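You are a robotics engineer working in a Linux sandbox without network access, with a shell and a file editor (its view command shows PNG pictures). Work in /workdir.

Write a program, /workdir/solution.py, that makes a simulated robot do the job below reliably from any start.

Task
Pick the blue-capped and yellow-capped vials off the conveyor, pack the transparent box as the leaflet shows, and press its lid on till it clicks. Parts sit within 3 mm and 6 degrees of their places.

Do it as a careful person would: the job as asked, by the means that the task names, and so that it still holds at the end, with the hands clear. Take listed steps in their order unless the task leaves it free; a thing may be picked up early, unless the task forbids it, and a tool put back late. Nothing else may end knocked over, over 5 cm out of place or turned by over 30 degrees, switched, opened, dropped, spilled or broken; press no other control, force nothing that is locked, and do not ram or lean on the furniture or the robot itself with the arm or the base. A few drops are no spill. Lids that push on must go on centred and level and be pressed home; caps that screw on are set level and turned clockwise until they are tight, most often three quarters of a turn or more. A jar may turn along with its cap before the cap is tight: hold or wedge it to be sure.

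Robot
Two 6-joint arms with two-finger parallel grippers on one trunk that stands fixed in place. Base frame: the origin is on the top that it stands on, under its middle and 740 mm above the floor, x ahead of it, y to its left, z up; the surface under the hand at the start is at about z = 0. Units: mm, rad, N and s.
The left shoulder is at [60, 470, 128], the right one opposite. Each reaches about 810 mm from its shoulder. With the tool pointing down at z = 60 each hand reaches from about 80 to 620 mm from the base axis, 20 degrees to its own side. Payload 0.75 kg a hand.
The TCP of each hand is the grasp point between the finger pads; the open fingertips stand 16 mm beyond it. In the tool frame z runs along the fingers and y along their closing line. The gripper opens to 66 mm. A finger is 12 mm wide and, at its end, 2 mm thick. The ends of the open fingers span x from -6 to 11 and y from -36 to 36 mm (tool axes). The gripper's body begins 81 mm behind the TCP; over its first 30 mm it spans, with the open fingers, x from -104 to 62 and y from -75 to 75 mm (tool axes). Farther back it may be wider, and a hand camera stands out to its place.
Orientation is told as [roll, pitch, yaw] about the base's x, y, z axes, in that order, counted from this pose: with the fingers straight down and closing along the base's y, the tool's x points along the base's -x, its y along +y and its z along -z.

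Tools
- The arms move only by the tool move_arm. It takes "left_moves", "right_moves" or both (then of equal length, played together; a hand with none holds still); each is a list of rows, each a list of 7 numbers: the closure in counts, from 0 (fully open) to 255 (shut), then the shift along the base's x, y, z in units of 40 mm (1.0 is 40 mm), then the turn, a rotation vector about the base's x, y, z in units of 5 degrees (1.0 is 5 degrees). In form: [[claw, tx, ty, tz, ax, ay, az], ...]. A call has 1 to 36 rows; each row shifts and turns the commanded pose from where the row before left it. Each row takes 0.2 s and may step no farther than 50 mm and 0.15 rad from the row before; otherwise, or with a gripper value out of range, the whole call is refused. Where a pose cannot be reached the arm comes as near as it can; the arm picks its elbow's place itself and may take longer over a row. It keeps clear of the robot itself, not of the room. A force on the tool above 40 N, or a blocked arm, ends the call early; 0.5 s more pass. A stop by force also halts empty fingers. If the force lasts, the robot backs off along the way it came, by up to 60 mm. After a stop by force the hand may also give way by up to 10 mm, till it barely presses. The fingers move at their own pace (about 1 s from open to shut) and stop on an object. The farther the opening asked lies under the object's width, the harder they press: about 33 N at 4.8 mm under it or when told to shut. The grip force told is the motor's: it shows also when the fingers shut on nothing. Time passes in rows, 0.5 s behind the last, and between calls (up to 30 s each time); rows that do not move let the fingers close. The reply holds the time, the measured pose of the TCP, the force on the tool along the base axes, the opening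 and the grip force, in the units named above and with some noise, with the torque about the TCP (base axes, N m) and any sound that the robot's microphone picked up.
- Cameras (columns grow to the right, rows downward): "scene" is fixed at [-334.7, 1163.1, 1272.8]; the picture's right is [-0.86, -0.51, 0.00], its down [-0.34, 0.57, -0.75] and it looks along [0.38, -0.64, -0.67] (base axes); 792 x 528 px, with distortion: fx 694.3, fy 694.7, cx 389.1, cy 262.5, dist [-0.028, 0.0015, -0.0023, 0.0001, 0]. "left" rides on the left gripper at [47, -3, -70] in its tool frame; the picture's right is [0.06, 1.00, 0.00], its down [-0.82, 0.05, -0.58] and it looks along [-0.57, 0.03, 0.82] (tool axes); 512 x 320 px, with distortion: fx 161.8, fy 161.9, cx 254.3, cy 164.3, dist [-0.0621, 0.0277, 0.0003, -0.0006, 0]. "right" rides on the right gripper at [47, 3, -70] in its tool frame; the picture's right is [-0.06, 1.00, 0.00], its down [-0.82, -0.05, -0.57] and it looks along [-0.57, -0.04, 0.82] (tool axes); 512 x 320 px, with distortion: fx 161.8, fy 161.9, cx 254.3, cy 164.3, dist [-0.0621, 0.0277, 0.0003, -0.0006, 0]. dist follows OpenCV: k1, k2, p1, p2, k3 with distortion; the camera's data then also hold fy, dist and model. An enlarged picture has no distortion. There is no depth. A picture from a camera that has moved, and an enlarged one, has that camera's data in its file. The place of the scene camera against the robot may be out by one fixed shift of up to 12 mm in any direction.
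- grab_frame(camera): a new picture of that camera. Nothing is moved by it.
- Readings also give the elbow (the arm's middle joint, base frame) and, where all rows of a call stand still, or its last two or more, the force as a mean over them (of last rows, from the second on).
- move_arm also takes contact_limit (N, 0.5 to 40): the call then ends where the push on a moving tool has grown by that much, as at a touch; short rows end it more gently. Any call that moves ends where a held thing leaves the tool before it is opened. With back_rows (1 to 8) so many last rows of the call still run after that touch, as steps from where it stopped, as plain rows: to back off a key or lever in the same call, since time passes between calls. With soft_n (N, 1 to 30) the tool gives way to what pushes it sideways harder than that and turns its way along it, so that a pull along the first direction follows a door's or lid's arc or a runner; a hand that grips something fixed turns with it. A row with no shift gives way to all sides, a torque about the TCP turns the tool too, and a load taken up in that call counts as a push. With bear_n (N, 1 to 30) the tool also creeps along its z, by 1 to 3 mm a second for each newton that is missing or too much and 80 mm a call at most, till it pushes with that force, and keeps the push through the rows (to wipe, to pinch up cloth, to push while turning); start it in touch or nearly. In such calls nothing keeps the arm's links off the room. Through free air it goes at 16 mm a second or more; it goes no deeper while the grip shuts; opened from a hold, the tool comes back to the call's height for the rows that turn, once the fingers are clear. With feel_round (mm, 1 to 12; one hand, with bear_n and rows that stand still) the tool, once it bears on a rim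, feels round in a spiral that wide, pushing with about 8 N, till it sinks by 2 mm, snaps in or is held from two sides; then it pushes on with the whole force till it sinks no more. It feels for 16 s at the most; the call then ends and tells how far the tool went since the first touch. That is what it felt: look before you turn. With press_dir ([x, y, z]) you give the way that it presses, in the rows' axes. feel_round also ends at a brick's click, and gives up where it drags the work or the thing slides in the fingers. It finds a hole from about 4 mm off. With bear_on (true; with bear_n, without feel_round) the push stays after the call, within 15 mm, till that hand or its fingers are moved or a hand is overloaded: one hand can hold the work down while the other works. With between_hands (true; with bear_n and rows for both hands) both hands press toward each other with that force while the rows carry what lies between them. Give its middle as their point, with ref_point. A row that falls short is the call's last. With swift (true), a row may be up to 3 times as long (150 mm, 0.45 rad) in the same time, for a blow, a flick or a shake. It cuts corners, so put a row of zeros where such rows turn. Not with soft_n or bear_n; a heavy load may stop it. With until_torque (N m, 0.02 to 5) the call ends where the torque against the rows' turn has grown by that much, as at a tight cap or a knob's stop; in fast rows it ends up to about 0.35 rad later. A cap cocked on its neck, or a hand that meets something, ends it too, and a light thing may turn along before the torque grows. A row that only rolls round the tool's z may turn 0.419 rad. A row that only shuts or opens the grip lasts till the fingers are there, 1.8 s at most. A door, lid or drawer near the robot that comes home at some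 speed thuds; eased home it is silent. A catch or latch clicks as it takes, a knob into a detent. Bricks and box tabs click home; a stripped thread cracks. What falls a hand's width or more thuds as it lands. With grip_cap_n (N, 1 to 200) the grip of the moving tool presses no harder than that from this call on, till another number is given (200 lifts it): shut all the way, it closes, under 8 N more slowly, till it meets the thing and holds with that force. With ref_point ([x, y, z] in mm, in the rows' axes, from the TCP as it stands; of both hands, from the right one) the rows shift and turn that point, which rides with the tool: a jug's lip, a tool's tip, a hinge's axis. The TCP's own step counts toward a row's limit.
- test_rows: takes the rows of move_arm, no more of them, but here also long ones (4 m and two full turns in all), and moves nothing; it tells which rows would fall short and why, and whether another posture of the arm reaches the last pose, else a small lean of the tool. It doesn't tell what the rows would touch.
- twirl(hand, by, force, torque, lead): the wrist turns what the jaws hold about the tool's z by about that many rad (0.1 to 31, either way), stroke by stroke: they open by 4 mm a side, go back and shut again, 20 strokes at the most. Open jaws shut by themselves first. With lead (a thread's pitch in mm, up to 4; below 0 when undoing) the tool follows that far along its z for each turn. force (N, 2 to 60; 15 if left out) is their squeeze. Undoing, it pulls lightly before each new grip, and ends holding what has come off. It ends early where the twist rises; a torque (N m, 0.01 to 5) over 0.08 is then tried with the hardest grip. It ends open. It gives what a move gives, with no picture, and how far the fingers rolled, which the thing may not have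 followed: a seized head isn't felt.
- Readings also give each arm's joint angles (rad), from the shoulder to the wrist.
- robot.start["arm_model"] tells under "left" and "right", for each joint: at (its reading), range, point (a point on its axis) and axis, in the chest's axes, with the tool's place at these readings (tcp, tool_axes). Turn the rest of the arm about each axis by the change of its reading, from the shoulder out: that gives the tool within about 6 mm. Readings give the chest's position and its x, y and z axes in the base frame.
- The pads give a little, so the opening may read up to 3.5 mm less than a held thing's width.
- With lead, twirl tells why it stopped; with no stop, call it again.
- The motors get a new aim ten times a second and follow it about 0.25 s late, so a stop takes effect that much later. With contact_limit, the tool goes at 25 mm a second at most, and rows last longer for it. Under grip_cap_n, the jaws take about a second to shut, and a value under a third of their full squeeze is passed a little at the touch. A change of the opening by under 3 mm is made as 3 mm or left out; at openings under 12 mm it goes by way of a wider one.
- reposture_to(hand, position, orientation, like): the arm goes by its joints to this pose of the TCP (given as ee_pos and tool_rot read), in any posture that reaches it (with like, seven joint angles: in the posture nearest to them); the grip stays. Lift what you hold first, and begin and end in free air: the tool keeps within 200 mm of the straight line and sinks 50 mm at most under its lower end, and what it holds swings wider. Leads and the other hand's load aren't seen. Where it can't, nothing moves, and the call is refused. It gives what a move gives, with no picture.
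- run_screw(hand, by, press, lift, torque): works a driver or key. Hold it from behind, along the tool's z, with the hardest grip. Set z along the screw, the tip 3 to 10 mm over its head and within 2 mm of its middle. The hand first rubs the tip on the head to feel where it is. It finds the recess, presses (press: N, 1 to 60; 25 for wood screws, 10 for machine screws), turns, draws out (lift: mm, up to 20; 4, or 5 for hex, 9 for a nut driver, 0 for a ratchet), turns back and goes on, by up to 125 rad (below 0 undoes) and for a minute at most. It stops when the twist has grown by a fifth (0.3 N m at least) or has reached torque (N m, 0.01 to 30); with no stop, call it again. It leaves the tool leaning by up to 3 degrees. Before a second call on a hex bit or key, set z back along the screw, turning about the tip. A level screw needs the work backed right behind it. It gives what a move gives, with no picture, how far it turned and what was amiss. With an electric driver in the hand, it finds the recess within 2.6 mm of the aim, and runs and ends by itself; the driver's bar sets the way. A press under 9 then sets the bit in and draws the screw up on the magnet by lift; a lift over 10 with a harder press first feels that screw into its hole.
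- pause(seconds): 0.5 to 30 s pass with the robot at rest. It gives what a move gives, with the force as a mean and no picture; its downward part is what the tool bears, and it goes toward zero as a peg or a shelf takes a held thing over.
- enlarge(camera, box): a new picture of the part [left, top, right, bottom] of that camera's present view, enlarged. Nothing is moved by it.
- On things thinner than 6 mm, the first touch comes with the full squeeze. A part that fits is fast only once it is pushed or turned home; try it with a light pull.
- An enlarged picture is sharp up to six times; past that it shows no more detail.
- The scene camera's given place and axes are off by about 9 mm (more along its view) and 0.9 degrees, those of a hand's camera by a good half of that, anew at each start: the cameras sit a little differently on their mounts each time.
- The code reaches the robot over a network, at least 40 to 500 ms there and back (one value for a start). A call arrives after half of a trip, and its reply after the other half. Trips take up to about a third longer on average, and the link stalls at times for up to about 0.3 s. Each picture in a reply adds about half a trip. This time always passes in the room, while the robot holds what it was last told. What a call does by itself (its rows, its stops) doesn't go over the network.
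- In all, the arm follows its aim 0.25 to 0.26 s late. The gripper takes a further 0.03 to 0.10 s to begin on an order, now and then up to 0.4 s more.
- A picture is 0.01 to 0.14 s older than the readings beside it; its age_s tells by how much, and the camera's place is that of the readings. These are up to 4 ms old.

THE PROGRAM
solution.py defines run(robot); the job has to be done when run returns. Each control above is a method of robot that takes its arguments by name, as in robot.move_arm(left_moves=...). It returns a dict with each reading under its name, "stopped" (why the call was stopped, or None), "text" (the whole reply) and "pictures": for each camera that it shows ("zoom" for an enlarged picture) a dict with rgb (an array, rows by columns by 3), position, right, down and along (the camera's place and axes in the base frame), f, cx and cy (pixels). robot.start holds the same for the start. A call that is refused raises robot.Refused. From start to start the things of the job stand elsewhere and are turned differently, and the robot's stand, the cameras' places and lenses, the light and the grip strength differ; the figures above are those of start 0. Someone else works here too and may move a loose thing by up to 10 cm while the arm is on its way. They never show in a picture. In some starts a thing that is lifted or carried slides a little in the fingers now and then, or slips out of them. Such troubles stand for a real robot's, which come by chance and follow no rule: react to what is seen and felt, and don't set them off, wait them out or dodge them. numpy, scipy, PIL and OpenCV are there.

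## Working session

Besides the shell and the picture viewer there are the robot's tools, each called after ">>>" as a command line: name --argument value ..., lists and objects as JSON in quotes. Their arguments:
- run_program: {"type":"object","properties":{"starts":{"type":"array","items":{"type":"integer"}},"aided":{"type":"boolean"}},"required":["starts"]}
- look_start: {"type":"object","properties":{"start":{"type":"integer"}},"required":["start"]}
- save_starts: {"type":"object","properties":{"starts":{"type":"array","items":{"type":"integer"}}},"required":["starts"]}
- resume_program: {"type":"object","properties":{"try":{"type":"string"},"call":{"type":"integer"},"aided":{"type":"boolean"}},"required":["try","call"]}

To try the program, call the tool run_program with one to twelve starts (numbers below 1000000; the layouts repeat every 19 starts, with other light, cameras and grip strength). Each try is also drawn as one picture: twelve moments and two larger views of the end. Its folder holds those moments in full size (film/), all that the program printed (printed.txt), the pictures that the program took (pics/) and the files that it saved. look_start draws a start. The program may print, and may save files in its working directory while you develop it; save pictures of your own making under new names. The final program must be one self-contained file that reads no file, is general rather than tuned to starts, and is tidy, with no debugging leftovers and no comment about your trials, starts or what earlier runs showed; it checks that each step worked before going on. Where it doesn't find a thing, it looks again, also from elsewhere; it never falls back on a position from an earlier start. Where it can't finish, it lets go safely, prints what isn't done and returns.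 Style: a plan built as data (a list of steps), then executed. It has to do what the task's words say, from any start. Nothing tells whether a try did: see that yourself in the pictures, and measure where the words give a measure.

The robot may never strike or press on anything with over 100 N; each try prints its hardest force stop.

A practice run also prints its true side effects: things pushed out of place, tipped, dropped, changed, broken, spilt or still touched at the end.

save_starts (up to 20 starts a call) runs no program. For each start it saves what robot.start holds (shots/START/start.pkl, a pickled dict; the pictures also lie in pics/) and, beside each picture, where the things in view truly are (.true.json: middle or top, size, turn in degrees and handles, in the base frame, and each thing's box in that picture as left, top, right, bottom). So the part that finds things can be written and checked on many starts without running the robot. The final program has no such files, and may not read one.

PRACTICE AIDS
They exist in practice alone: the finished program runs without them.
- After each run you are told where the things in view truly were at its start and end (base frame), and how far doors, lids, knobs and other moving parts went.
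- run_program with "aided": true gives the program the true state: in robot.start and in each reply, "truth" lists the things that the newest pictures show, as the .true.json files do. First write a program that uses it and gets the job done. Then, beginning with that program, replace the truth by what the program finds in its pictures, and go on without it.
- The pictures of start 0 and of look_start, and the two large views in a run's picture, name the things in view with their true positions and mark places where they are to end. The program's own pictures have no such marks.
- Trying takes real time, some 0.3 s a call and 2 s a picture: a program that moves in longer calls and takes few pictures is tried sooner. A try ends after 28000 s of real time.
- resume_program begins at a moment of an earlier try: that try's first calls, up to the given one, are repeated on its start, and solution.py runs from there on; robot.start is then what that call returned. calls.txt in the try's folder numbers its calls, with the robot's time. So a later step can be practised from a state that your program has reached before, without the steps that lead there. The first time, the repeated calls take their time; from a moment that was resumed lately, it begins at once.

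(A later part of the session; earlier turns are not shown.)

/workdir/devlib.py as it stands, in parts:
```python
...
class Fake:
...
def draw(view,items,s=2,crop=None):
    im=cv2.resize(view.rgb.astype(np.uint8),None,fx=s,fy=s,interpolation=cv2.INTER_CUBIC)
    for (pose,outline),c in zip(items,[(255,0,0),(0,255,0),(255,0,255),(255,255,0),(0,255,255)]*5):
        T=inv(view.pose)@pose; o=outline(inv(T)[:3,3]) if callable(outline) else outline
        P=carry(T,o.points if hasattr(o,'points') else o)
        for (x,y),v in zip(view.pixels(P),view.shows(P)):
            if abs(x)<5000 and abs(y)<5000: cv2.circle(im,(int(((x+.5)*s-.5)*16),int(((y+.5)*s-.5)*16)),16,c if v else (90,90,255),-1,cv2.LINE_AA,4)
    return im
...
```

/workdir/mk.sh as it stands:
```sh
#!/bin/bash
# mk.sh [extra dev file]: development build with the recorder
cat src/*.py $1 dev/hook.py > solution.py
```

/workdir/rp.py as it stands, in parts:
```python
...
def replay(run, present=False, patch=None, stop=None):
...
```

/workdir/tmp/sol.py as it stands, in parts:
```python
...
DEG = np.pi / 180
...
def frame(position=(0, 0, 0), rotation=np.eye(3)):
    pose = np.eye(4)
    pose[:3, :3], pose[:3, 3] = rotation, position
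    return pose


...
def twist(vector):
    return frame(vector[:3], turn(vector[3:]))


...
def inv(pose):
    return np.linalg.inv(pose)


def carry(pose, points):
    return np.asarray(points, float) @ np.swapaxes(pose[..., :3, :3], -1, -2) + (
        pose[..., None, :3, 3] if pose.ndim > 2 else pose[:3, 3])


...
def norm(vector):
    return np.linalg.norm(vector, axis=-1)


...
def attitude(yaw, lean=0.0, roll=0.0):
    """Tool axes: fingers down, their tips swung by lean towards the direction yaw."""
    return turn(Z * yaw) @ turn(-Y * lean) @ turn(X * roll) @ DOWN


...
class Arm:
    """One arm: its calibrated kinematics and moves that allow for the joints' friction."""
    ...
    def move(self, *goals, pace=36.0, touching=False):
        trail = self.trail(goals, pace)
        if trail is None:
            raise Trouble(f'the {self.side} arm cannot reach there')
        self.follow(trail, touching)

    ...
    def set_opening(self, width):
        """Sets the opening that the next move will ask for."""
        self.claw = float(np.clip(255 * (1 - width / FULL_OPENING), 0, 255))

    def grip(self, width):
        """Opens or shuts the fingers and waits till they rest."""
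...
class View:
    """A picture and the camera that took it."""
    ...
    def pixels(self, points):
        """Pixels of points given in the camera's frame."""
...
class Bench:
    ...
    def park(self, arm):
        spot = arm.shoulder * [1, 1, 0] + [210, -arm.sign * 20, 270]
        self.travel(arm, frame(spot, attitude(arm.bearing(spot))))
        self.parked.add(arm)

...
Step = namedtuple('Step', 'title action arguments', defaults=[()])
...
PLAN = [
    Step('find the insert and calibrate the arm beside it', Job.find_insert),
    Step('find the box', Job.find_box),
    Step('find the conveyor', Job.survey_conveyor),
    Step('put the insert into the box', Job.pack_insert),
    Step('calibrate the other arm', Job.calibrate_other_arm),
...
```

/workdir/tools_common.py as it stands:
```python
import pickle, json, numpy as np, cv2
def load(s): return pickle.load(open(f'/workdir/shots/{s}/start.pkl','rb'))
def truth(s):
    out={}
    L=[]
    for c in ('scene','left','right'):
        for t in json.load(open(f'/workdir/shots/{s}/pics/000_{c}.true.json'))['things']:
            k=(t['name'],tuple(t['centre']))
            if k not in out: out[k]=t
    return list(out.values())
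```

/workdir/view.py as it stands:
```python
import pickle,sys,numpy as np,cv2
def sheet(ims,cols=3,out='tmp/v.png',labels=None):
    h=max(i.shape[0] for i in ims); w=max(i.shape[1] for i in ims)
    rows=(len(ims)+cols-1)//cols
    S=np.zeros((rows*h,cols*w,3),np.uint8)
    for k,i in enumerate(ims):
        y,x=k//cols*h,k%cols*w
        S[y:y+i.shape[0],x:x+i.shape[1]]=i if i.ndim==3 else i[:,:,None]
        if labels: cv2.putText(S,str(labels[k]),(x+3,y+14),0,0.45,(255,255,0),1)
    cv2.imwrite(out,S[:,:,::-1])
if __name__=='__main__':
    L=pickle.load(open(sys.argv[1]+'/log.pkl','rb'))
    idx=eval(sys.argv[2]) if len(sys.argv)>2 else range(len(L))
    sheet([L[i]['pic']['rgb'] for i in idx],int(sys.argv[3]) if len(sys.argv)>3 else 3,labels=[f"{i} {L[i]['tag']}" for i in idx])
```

View /workdir/tmp/v.png

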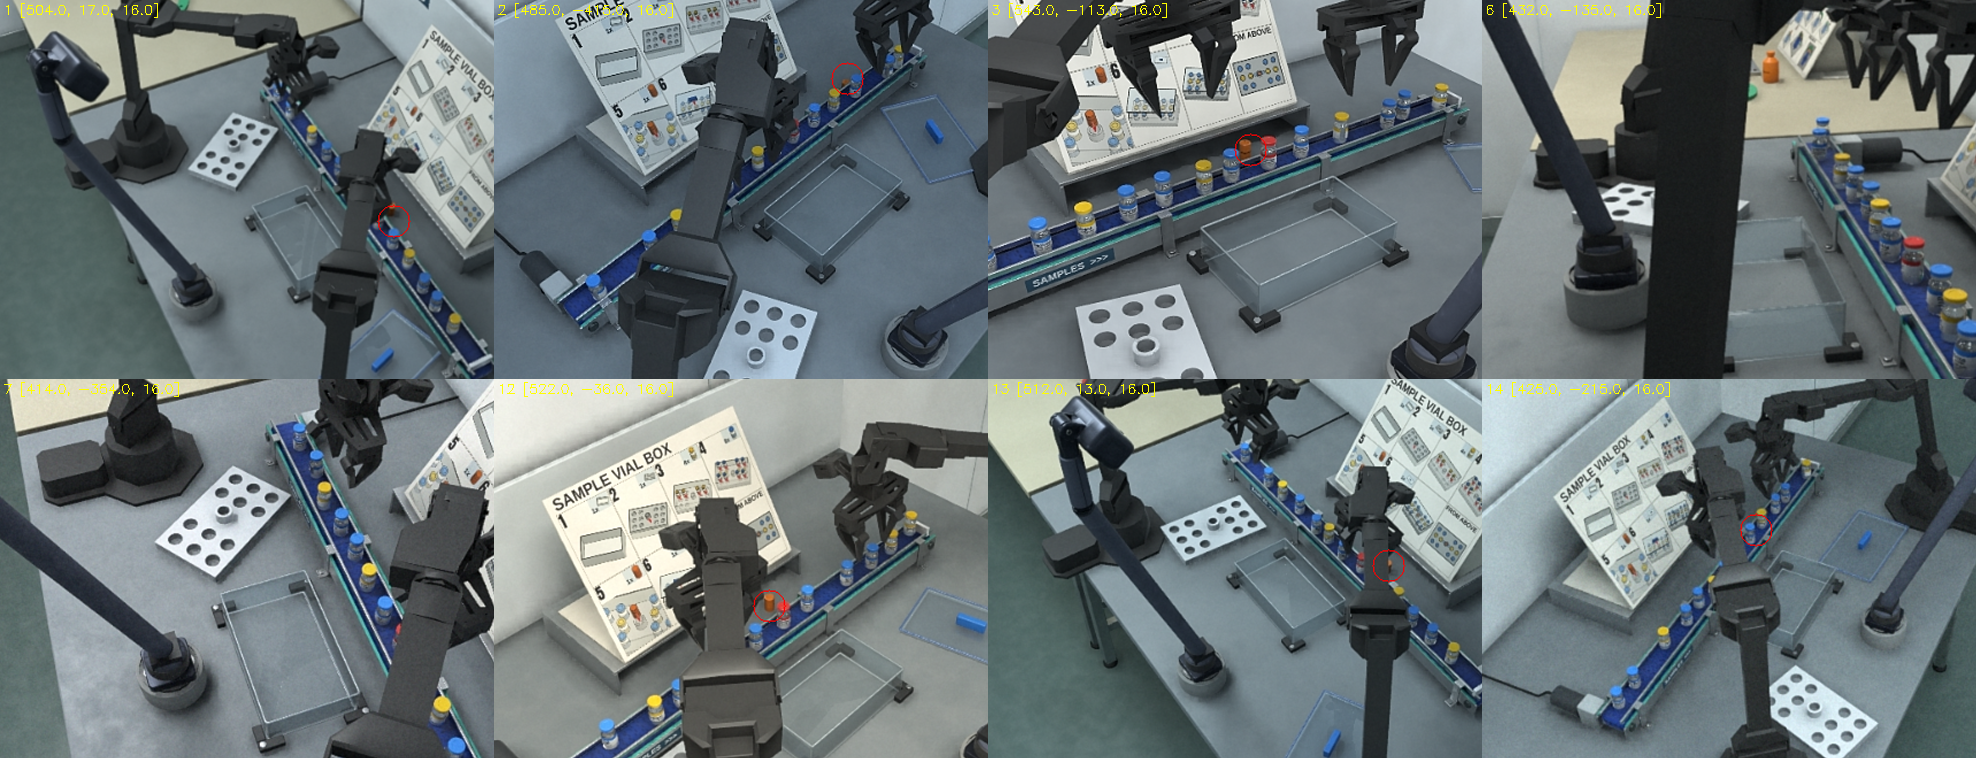

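```bash
cd /workdir && cat > t15.py <<'EOF'
from rp import *
import pickle
out={}
for run in ['017_start18','017_start0','017_start2']:
    ck=pickle.load(open(f'runs/{run}/ck.pkl','rb'))
    m=replay(run,stop=ck[7][0])
    print(run,m.job.bench.conveyor,m.job.box.place,{k:v[0] for k,v in ck.items()})
    out[run]=[(c,v.rgb.astype(np.uint8),v.pose,v.focal,v.centre,np.array(v.dist)) for c,v in m.views.items()],m.job.bench.conveyor,m.job.box.place
pickle.dump(out,open('tmp/views.pkl','wb'))
V=out['017_start18'][0]
sheet([cv2.resize(v[1],None,fx=.6,fy=.6) for v in V],6,labels=[v[0] for v in V])
EOF
time python3 t15.py
```

```text
017_start18 429.7372204381942 [274.06 -25.62   0.  ] {0: 0, 1: 25, 2: 33, 3: 37, 4: 77, 5: 96, 6: 106, 7: 129, 8: 153, 9: 176, 10: 199, 11: 223, 12: 246, 13: 269, 14: 293, 15: 313, 16: 338, 17: 359}
017_start0 431.9987390297225 [274.19  74.25   0.  ] {0: 0, 1: 23, 2: 31, 3: 35, 4: 65, 5: 84, 6: 94, 7: 129, 8: 164, 9: 189, 10: 213, 11: 240, 12: 273, 13: 297, 14: 320, 15: 344, 16: 368, 17: 390}
017_start2 423.1769175828887 [ 265.6  -122.55    0.  ] {0: 0, 1: 23, 2: 31, 3: 35, 4: 63, 5: 82, 6: 92, 7: 117, 8: 154, 9: 176, 10: 197, 11: 231, 12: 252}
real	1m4.288s
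user	1m3.366s
sys	0m1.014s
```

View /workdir/tmp/v.png

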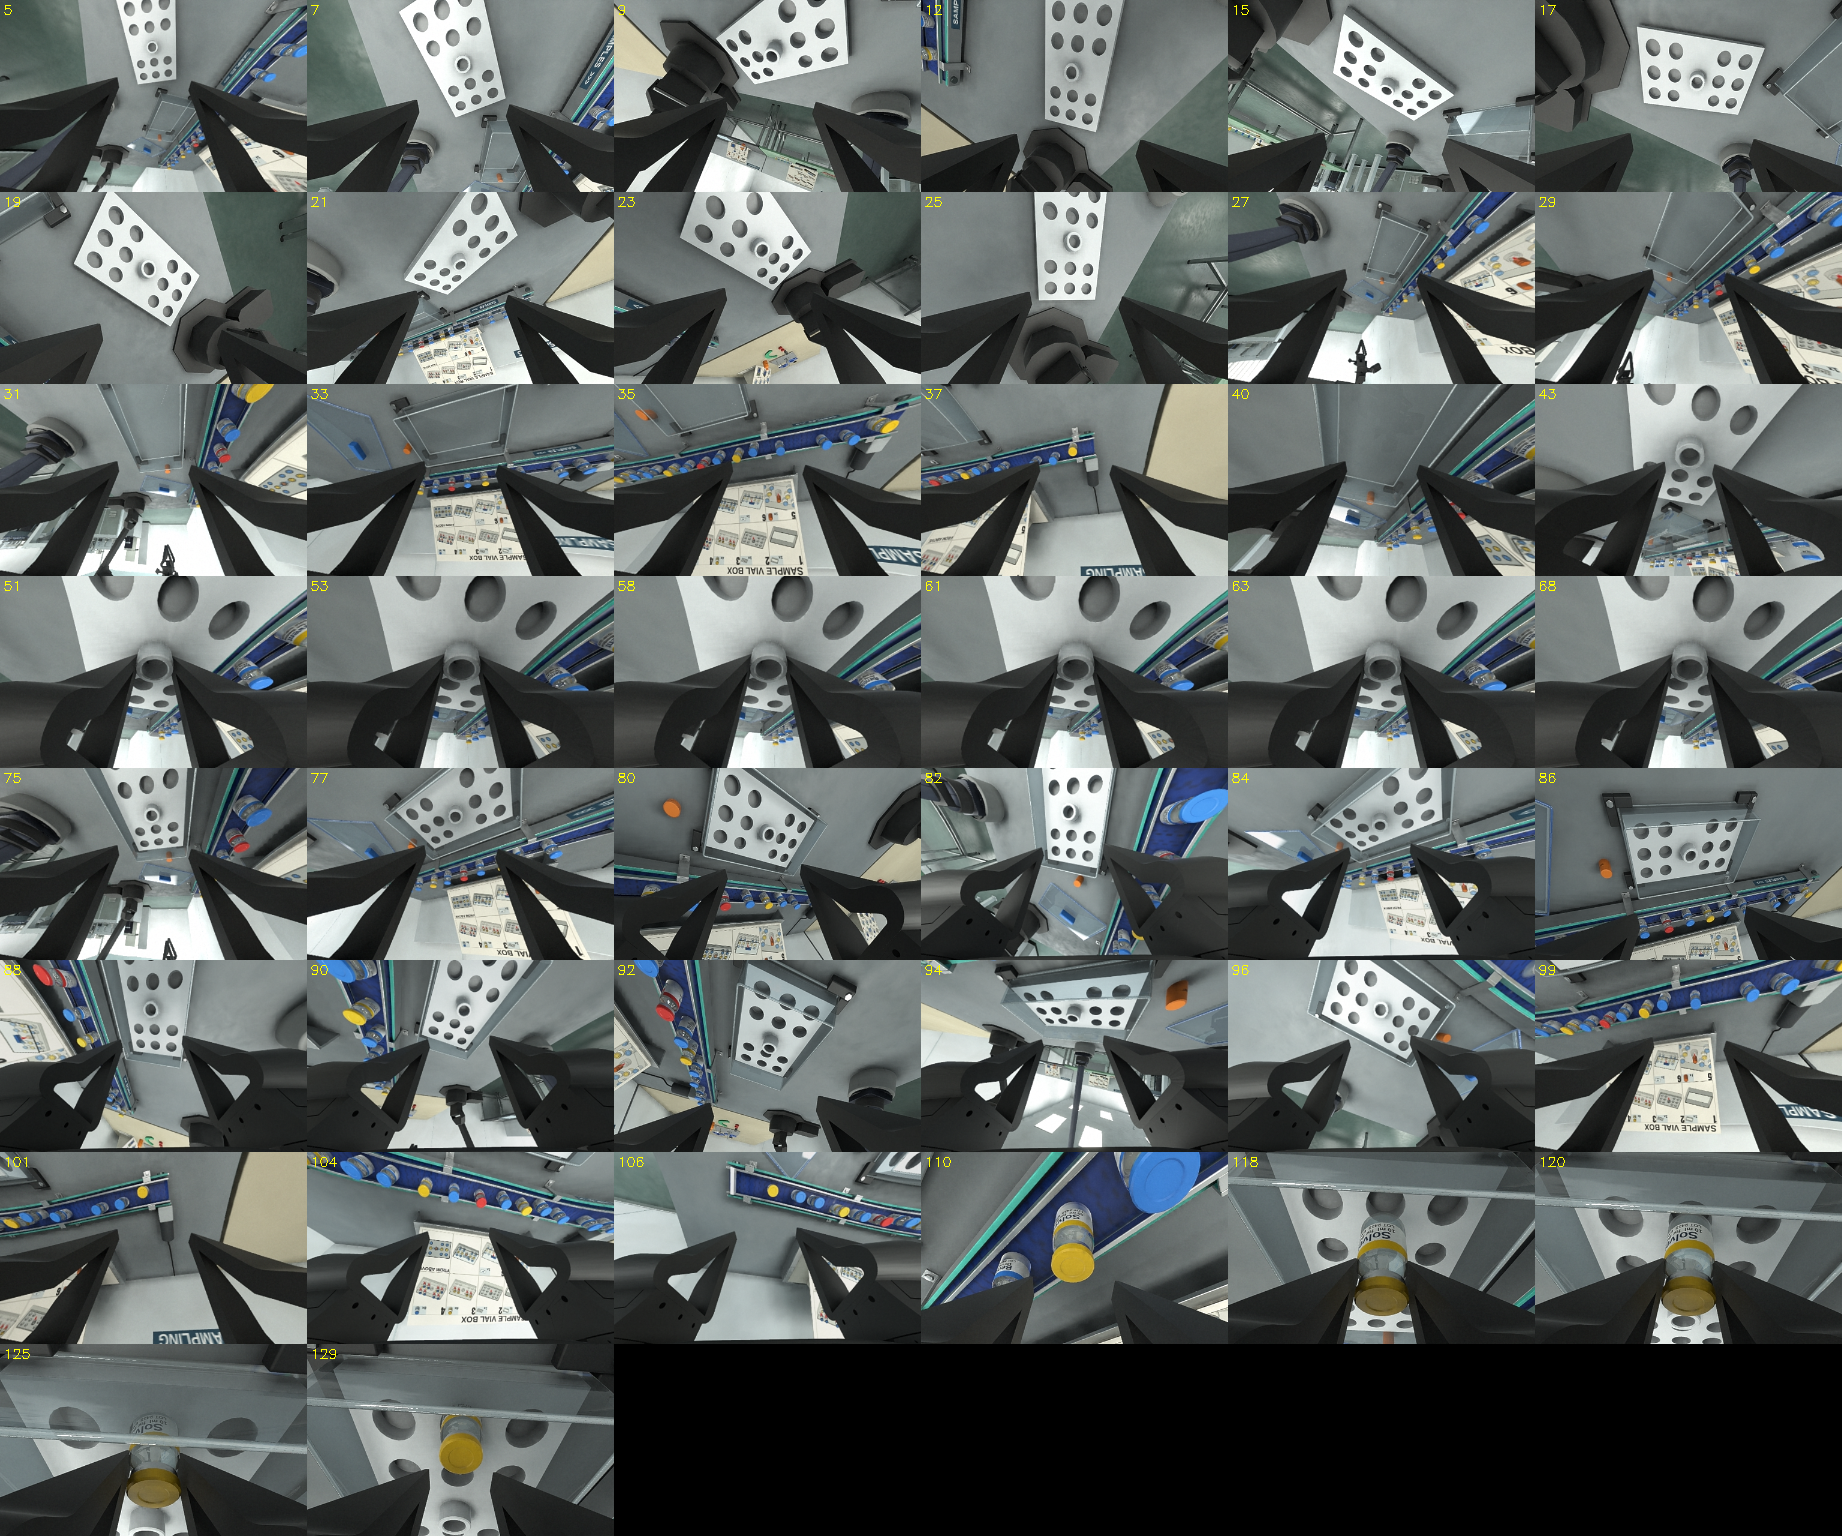

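```bash
cd /workdir && cat > t16.py <<'EOF'
from devlib import *
out=pickle.load(open('tmp/views.pkl','rb'))
def mk(v):
    c,rgb,pose,f,ce,d=v
    w=View(dict(rgb=rgb,f=f[0],fy=f[1],cx=ce[0],cy=ce[1],dist=d,position=pose[:3,3],right=pose[:3,0],down=pose[:3,1],along=pose[:3,2])); w.call=c; return w
def line(a,b,n=30): return np.linspace(a,b,n)
def model(x0,y0,z0,w,h,t,rx,rz):
    u=np.array([np.sin(t*DEG),0,np.cos(t*DEG)])*h
    a,b=np.array([x0,y0-w,z0]),np.array([x0,y0+w,z0])
    r=[np.array([rx,y0-w-8,rz]),np.array([rx,y0+w+8,rz])]
    return np.vstack([line(a,b),line(a,a+u),line(b,b+u),line(a+u,b+u),line(*r),line(r[0],r[0]*[1,1,0],8),line(r[1],r[1]*[1,1,0],8)])
if __name__=='__main__':
    run=sys.argv[1]; V={v[0]:mk(v) for v in out[run][0]}; conv,box=out[run][1:]
    p=eval(sys.argv[3]); P=model(conv+p[0],box[1]+p[1],*p[2:6],conv+p[6],p[7])
    sheet([draw(V[min(V,key=lambda k:abs(k-c))],[(np.eye(4),P)],1.25) for c in eval(sys.argv[2])],3)
EOF
python3 t16.py 017_start18 "[29,33,35,77,84,88,99,104,106]" "[135,0,50,200,280,26,130,50]"
```

```text
(no output)
```

View /workdir/tmp/v.png

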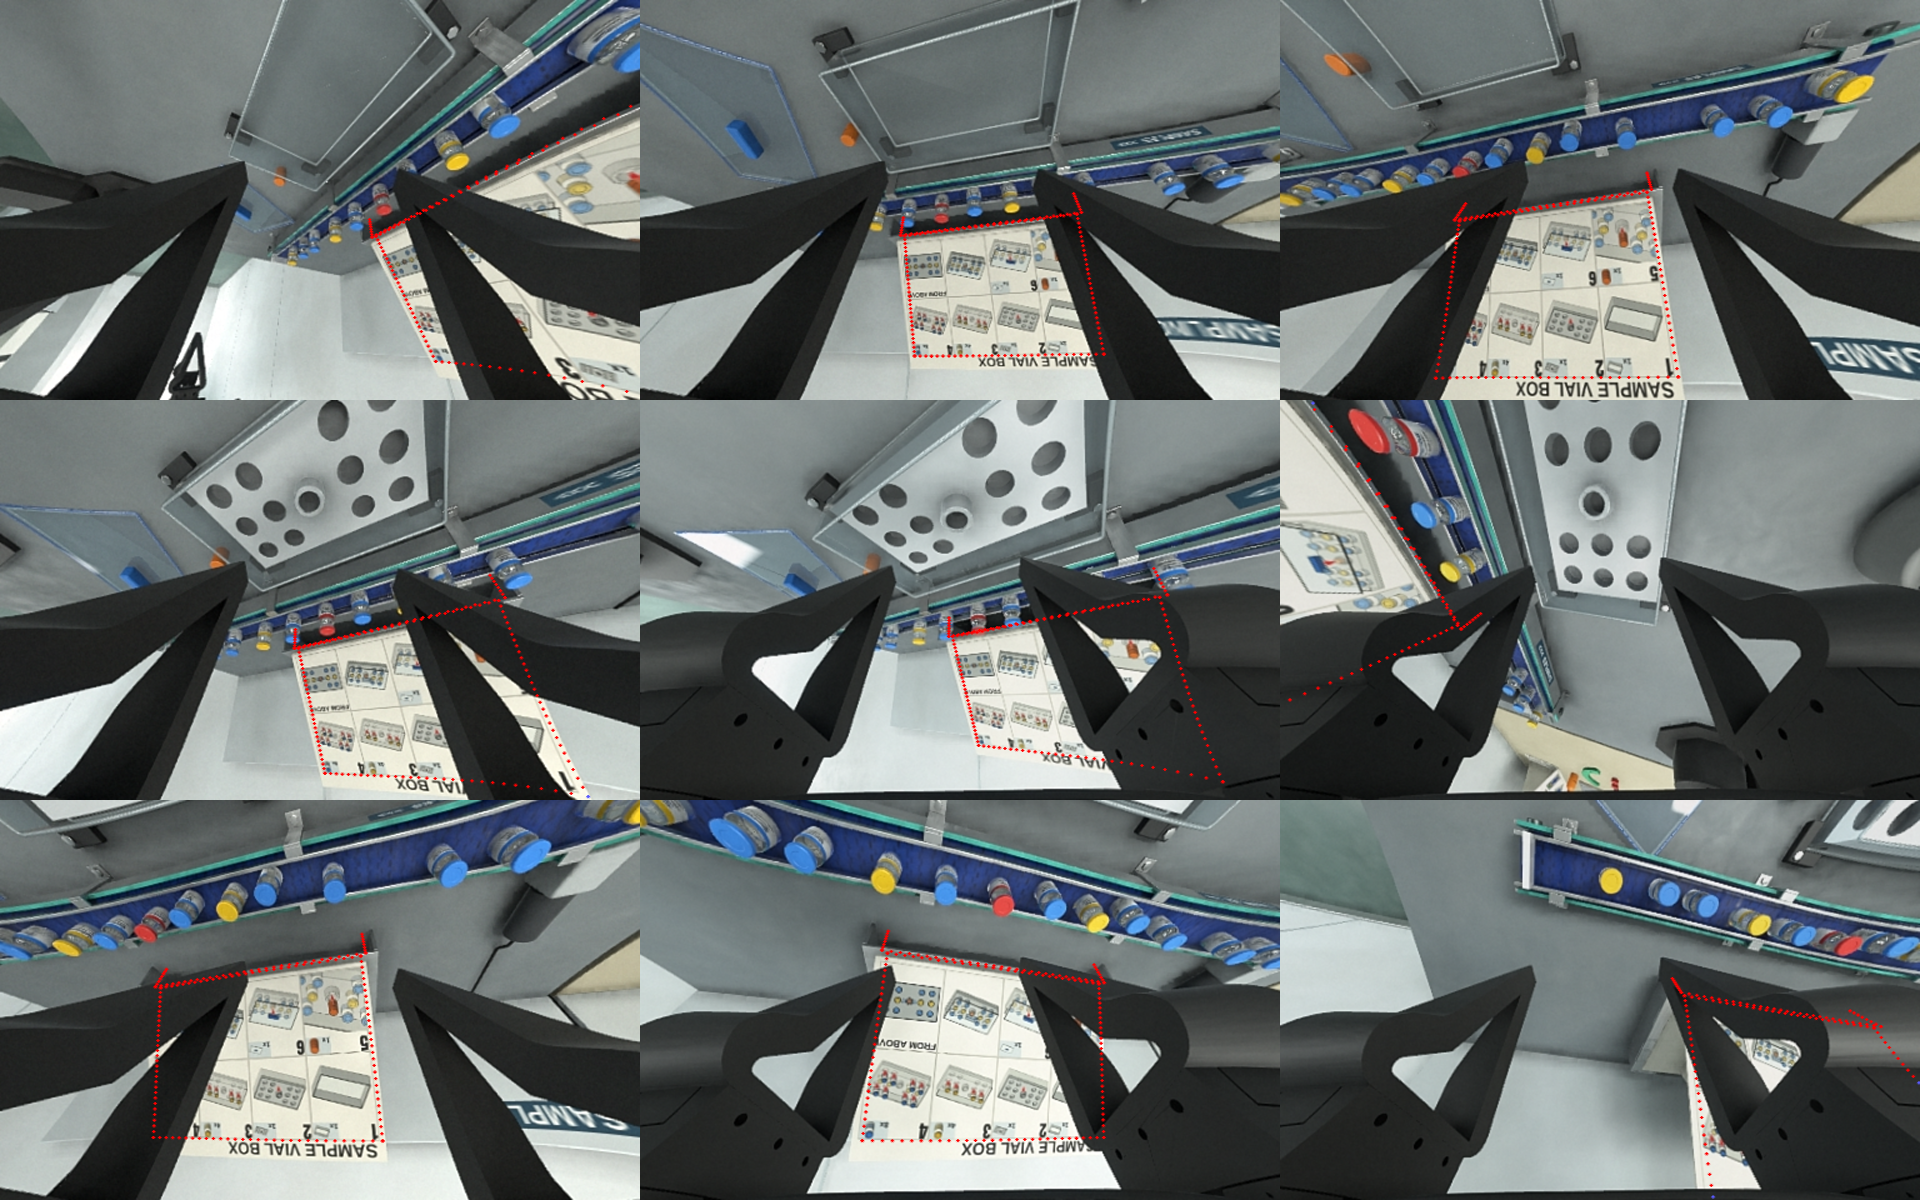

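```bash
cd /workdir && cat > t17.py <<'EOF'
from t16 import *
V={v[0]:mk(v) for v in out['017_start18'][0]}
org={29:(0,0),33:(640,0),35:(1280,0),77:(0,400),84:(640,400),99:(0,800),104:(640,800)}
def tri(obs):
    def f(p): return np.concatenate([V[c].pixels(carry(inv(V[c].pose),p))-((np.array(x)-org[c]+.5)/1.25-.5) for c,x in obs.items()])
    r=least_squares(f,[580,0,100]); return r.x, np.abs(r.fun).max()
print('bottom -y',tri({104:(874,955),33:(898,242),77:(293,655),29:(371,243)}))
print('top -y',tri({104:(849,1158),33:(911,369),77:(323,787),29:(437,376)}))
print('riser -y',tri({104:(866,945),29:(363,238)}))
print('bottom +y',tri({99:(374,961),35:(1659,198)}))
for c,x in ((99,(371,930)),(104,(870,925))):
    def f(p): return V[c].pixels(carry(inv(V[c].pose),[*p,0]))-((np.array(x)-org[c]+.5)/1.25-.5)
    print(least_squares(f,[580,0]).x)
EOF
python3 t17.py; cat > t18.py <<'EOF'
from t16 import *
ims=[]
p=eval(sys.argv[1])
for s in range(19):
    st=load(s); v=View(st['pictures']['scene']); T=truth(s)
    vi=np.array([t['centre'] for t in T if 'capped' in t['name']]); conv=np.round((np.median(vi[:,0])-30)/50)*50+30
    by={0:75,1:25,2:-125,8:25,9:75,11:25,12:75,13:75,14:25,15:125,16:75,17:125}.get(s,-25)
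    # correct the camera on the vials' boxes
    J=json.load(open(f'shots/{s}/pics/000_scene.true.json'))['things']
    P=np.array([t['centre'] for t in J if 'capped' in t['name'] or 'desic' in t['name'] or 'lid' in t['name']],float); 
    key=[k for k in J[0] if 'box' in k][0]
    B=np.array([t[key] for t in J if 'capped' in t['name'] or 'desic' in t['name'] or 'lid' in t['name']],float); C=(B[:,:2]+B[:,2:])/2
    r=least_squares(lambda e: np.r_[(v.pixels(carry(inv(v.told@twist(e*[9,9,9,.015,.015,.015])),P))-C).ravel(),e],np.zeros(6),loss='soft_l1')
    v.told=v.told@twist(r.x*[9,9,9,.015,.015,.015])
    M=model(conv+p[0],by+p[1],*p[2:6],conv+p[6],p[7])
    im=draw(v,[(np.eye(4),M)],1); c=v.pixels(carry(inv(v.pose),[conv+170,by,120])).astype(int)
    im=cv2.copyMakeBorder(im,200,200,200,200,0)[np.clip(c[1],0,528)+50:np.clip(c[1],0,528)+350,np.clip(c[0],0,792)+30:np.clip(c[0],0,792)+370]
    ims.append(im)
sheet(ims,5,labels=list(range(19)))
EOF
python3 t18.py "[150,0,50,220,315,26,130,45]"
```

```text
bottom -y (array([ 561.71, -240.77,   64.94]), np.float64(1.0149733849619054))
top -y (array([ 699.83, -237.83,  325.59]), np.float64(2.2180424686375204))
riser -y (array([ 557.29, -258.51,   45.88]), np.float64(0.6780759740126427))
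bottom +y (array([578.81, 195.73,  54.2 ]), np.float64(0.6552877162240236))
[555.38 198.86]
[ 553.54 -262.56]Traceback (most recent call last):
  File "/workdir/t18.py", line 12, in <module>
    B=np.array([t[key] for t in J if 'capped' in t['name'] or 'desic' in t['name'] or 'lid' in t['name']],float); C=(B[:,:2]+B[:,2:])/2
                ~^^^^^
KeyError: 'box'
```

View /workdir/tmp/v.png

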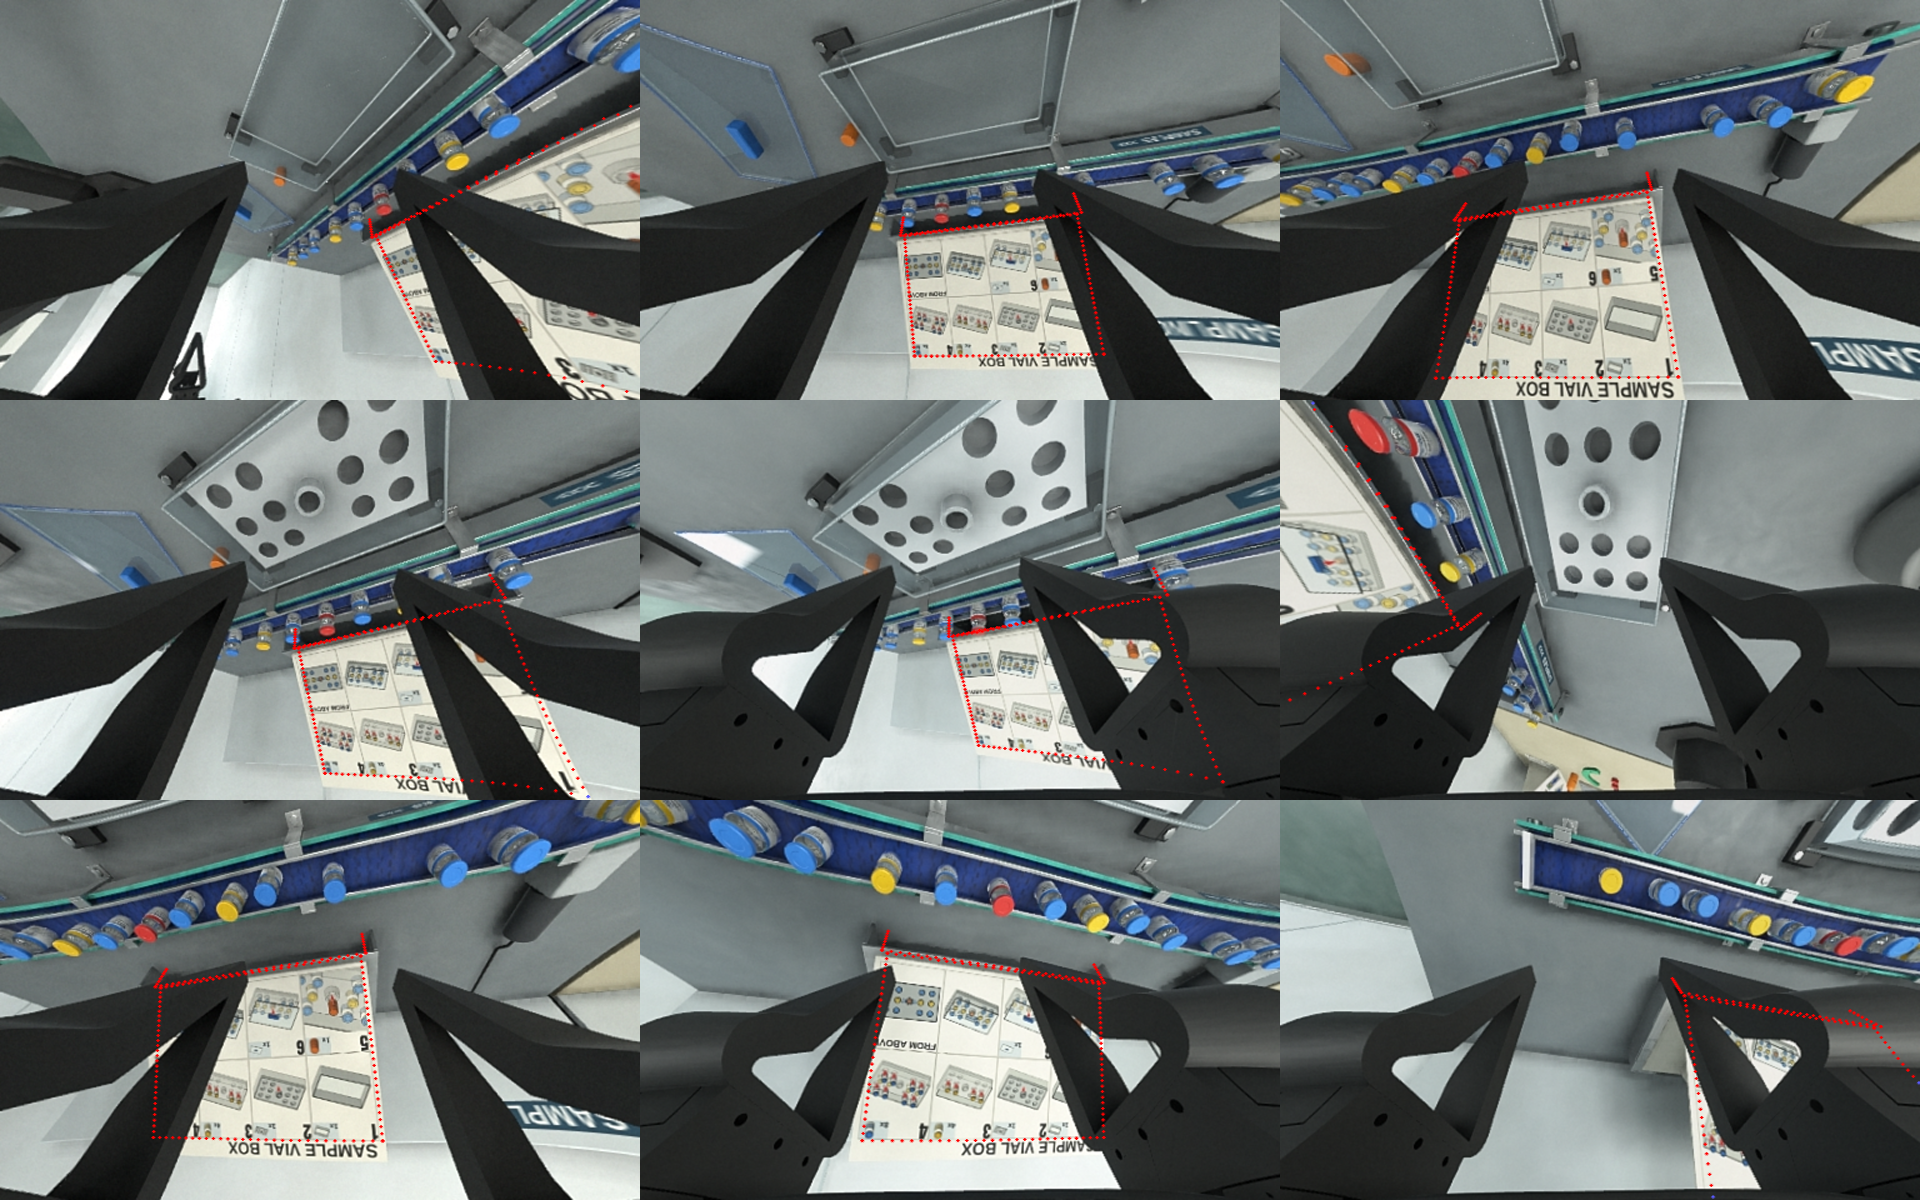

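```bash
cd /workdir && sed -i "s/^    key=.*/    key='box'/; s/\['things'\]$/['things']; J=[t for t in J if 'box' in t]/" t18.py && python3 t18.py "[137,0,58,215,300,26,125,50]"
```

```text
(no output)
```

View /workdir/tmp/v.png

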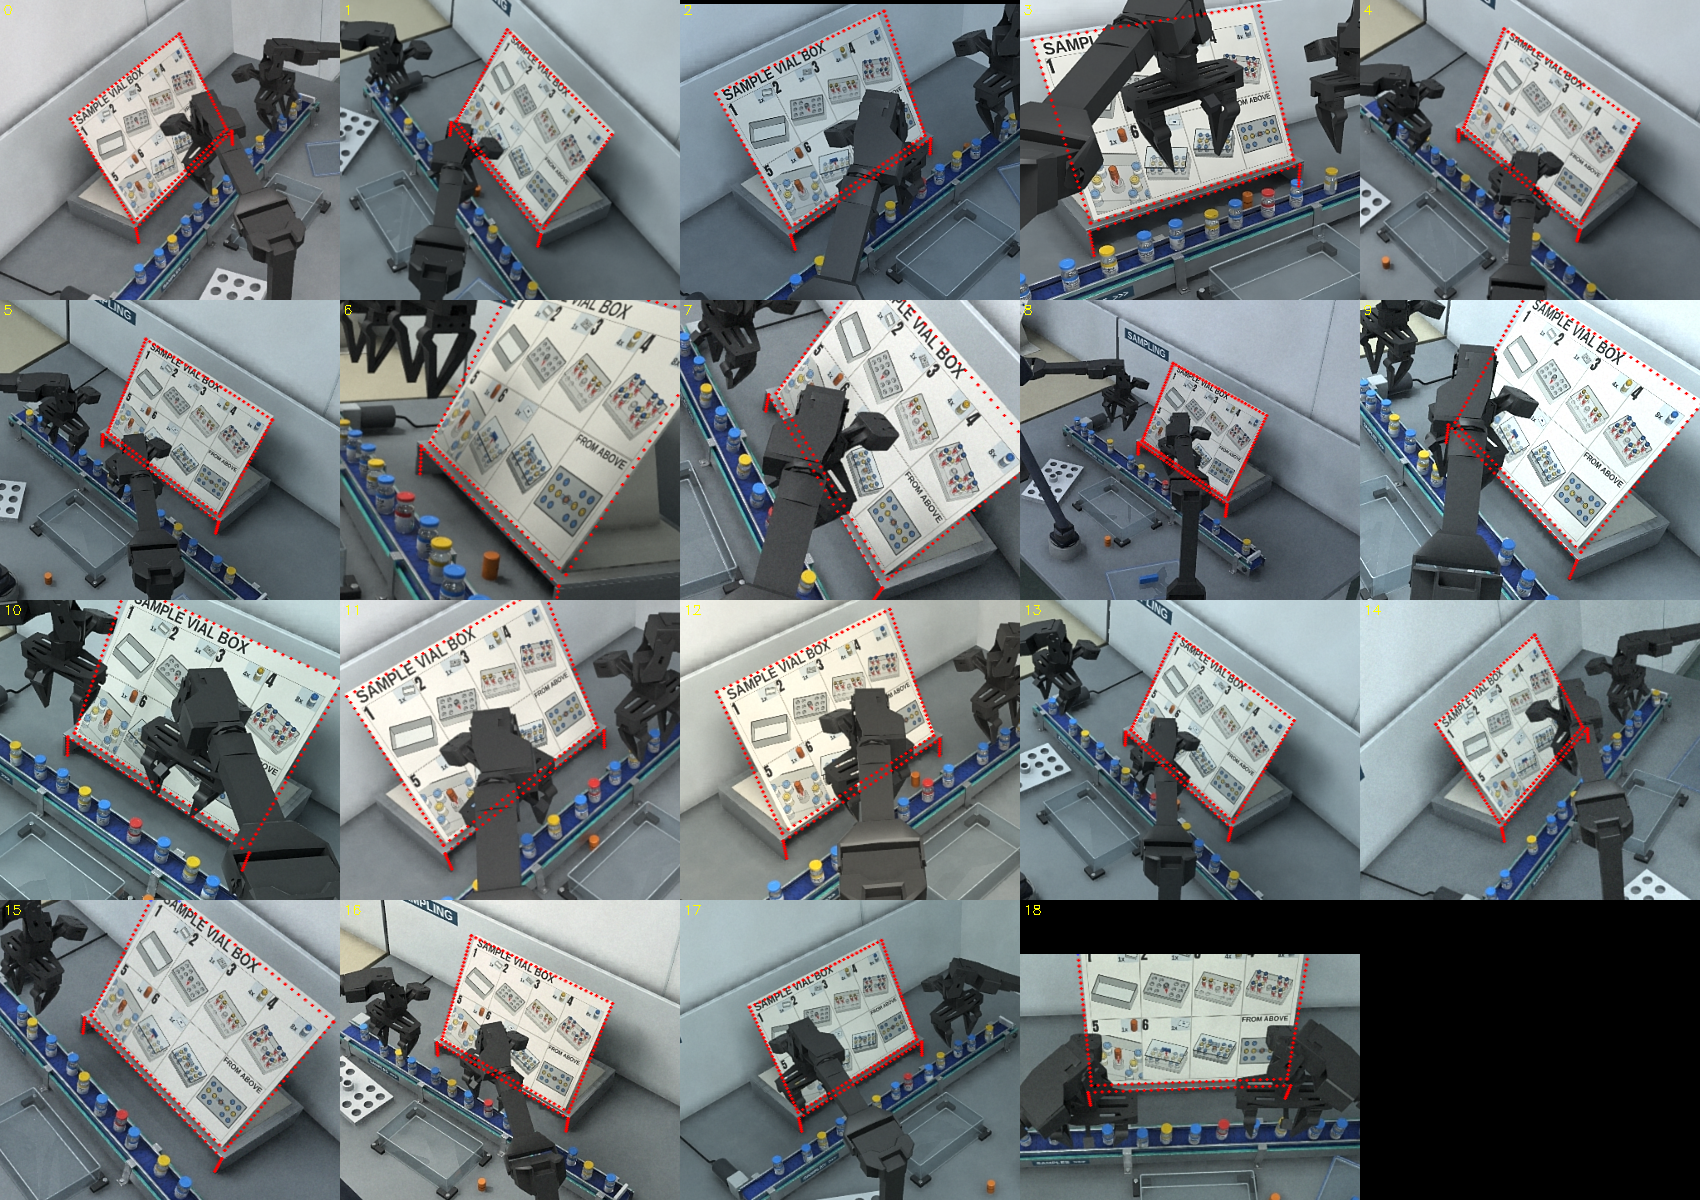

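```bash
cd /workdir && cat > t19.py <<'EOF'
from devlib import *
ims=[]
def boxpts(x0,x1,y0,y1,z0,z1):
    P=[]
    for a in np.linspace(0,1,12):
        for y in (y0,y1):
            for z in (z0,z1): P.append([x0+a*(x1-x0),y,z])
        for x in (x0,x1):
            for z in (z0,z1): P.append([x,y0+a*(y1-y0),z])
    return np.array(P)
for s,side in [(3,'left'),(3,'right'),(6,'left'),(6,'right'),(18,'left'),(18,'right'),(2,'right'),(12,'right')]:
    st=load(s); v=View(st['pictures']['scene']); a=Arm(Fake(st),side)
    c=v.pixels(carry(inv(v.pose)@a.reading,[0,0,-70])); d=carry(inv(v.pose)@a.reading,[0,0,-70])[2]; h=170*v.focal[0]/d
    k=240/h
    M=np.array([[k,0,240-k*c[0]],[0,k,240-k*c[1]]]); im=cv2.warpAffine(np.uint8(255*(v.rgb/255)**0.55),M,(480,480),flags=cv2.INTER_CUBIC)
    for P,col in ((boxpts(-104,62,-75,75,-81,-111),(255,0,0)),(np.array([[47,0,-70],[0,0,0],[0,35,16],[0,-35,16]]),(0,255,0))):
        for x,y in v.pixels(carry(inv(v.pose)@a.reading,P))*k+M[:,2]: cv2.circle(im,(int(x),int(y)),1 if len(P)>9 else 3,col,-1)
    ims.append(im)
sheet(ims,4)
EOF
python3 t19.py
```

```text
(no output)
```

View /workdir/tmp/v.png

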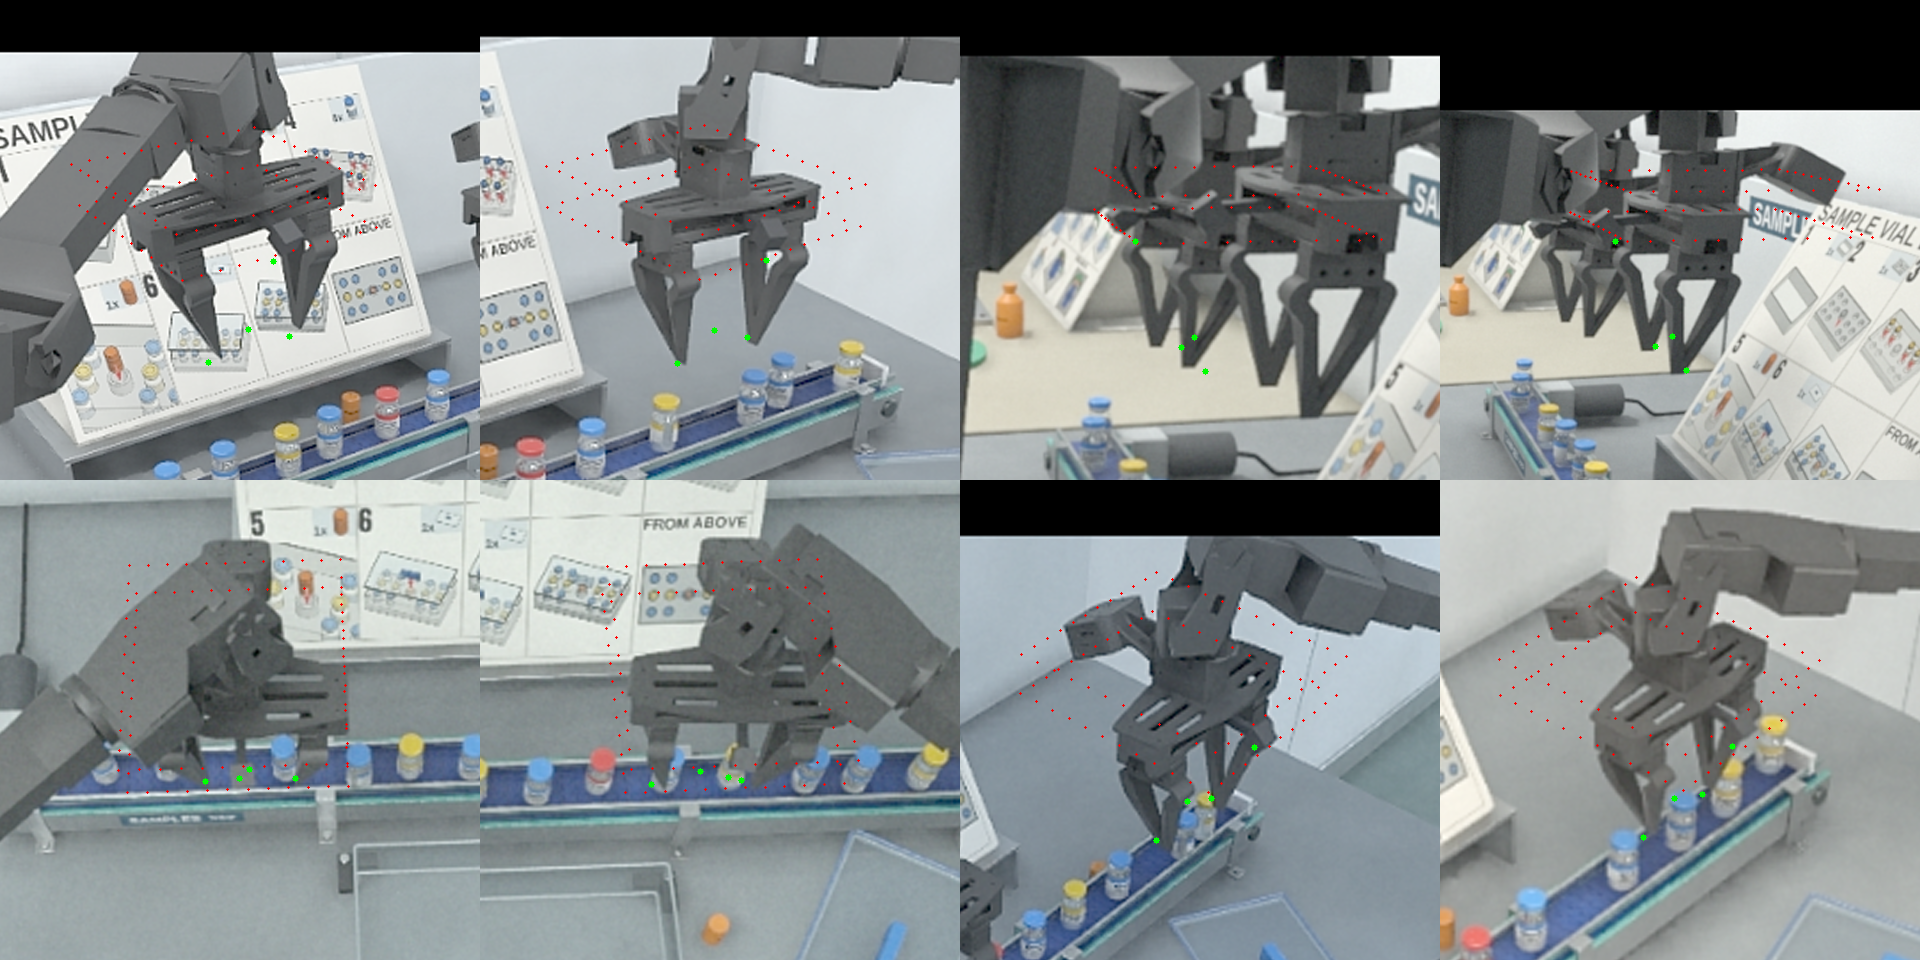

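```bash
cd /workdir && cat > dev/e_shape.py <<'EOF'

def _exp(job):
    b = job.bench; L, R = b.arms
    b.park(L); b.parked.discard(R)
    cam = View(b.robot.start['pictures']['scene']); eye = cam.pose[:3, 3]
    print(eye, cam.pose[:3, 2])
    spot = np.array([300, -230, 200.0]); d = spot + Z * 80 - eye; yaw = np.arctan2(d[1], d[0]); dip = np.arcsin(-d[2] / norm(d))
    for axes in (attitude(yaw - 90 * DEG, 0, dip), attitude(yaw, -dip * 0.6), attitude(yaw - 180 * DEG + 20 * DEG, dip)):
        for w in (66, 24):
            R.set_opening(w); R.move(frame(spot, axes)); R.grip(w)
            c = cam.pixels(carry(inv(cam.pose) @ R.tool, [0, 0, -80])); h = 150 * cam.focal[0] / norm(d)
            b.robot.enlarge(camera='scene', box=[int(max(0, c[0] - 1.5 * h)), int(max(0, c[1] - h)), int(c[0] + 1.5 * h), int(c[1] + h)])
PLAN[:] = [Step('exp', _exp)]
EOF
./mk.sh dev/e_shape.py; python3 -c "
from devlib import *
for s in (3,6,18,10,7):
    v=View(load(s)['pictures']['scene']); print(s,v.pose[:3,3],v.pose[:3,2],v.focal, v.pixels(carry(inv(v.pose),[300,-230,280])))"
```

```text
3 [-330.7  465.5  643.7] [ 0.64 -0.48 -0.6 ] [612.7 613.1] [503.87  95.6 ]
6 [  69.  -846.3  450.1] [ 0.13  0.91 -0.39] [694.3 694.7] [535.82 165.36]
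18 [-128.4   91.1 1034.2] [ 0.36 -0.01 -0.93] [527.6 527.9] [573.84 178.67]
10 [-269.7 -467.5  872.1] [ 0.44  0.44 -0.78] [592.1 592.5] [556.5  205.86]
7 [  17.7 -493.4  916.2] [ 0.18  0.51 -0.84] [574.1 574.4] [529.97 309.86]
```

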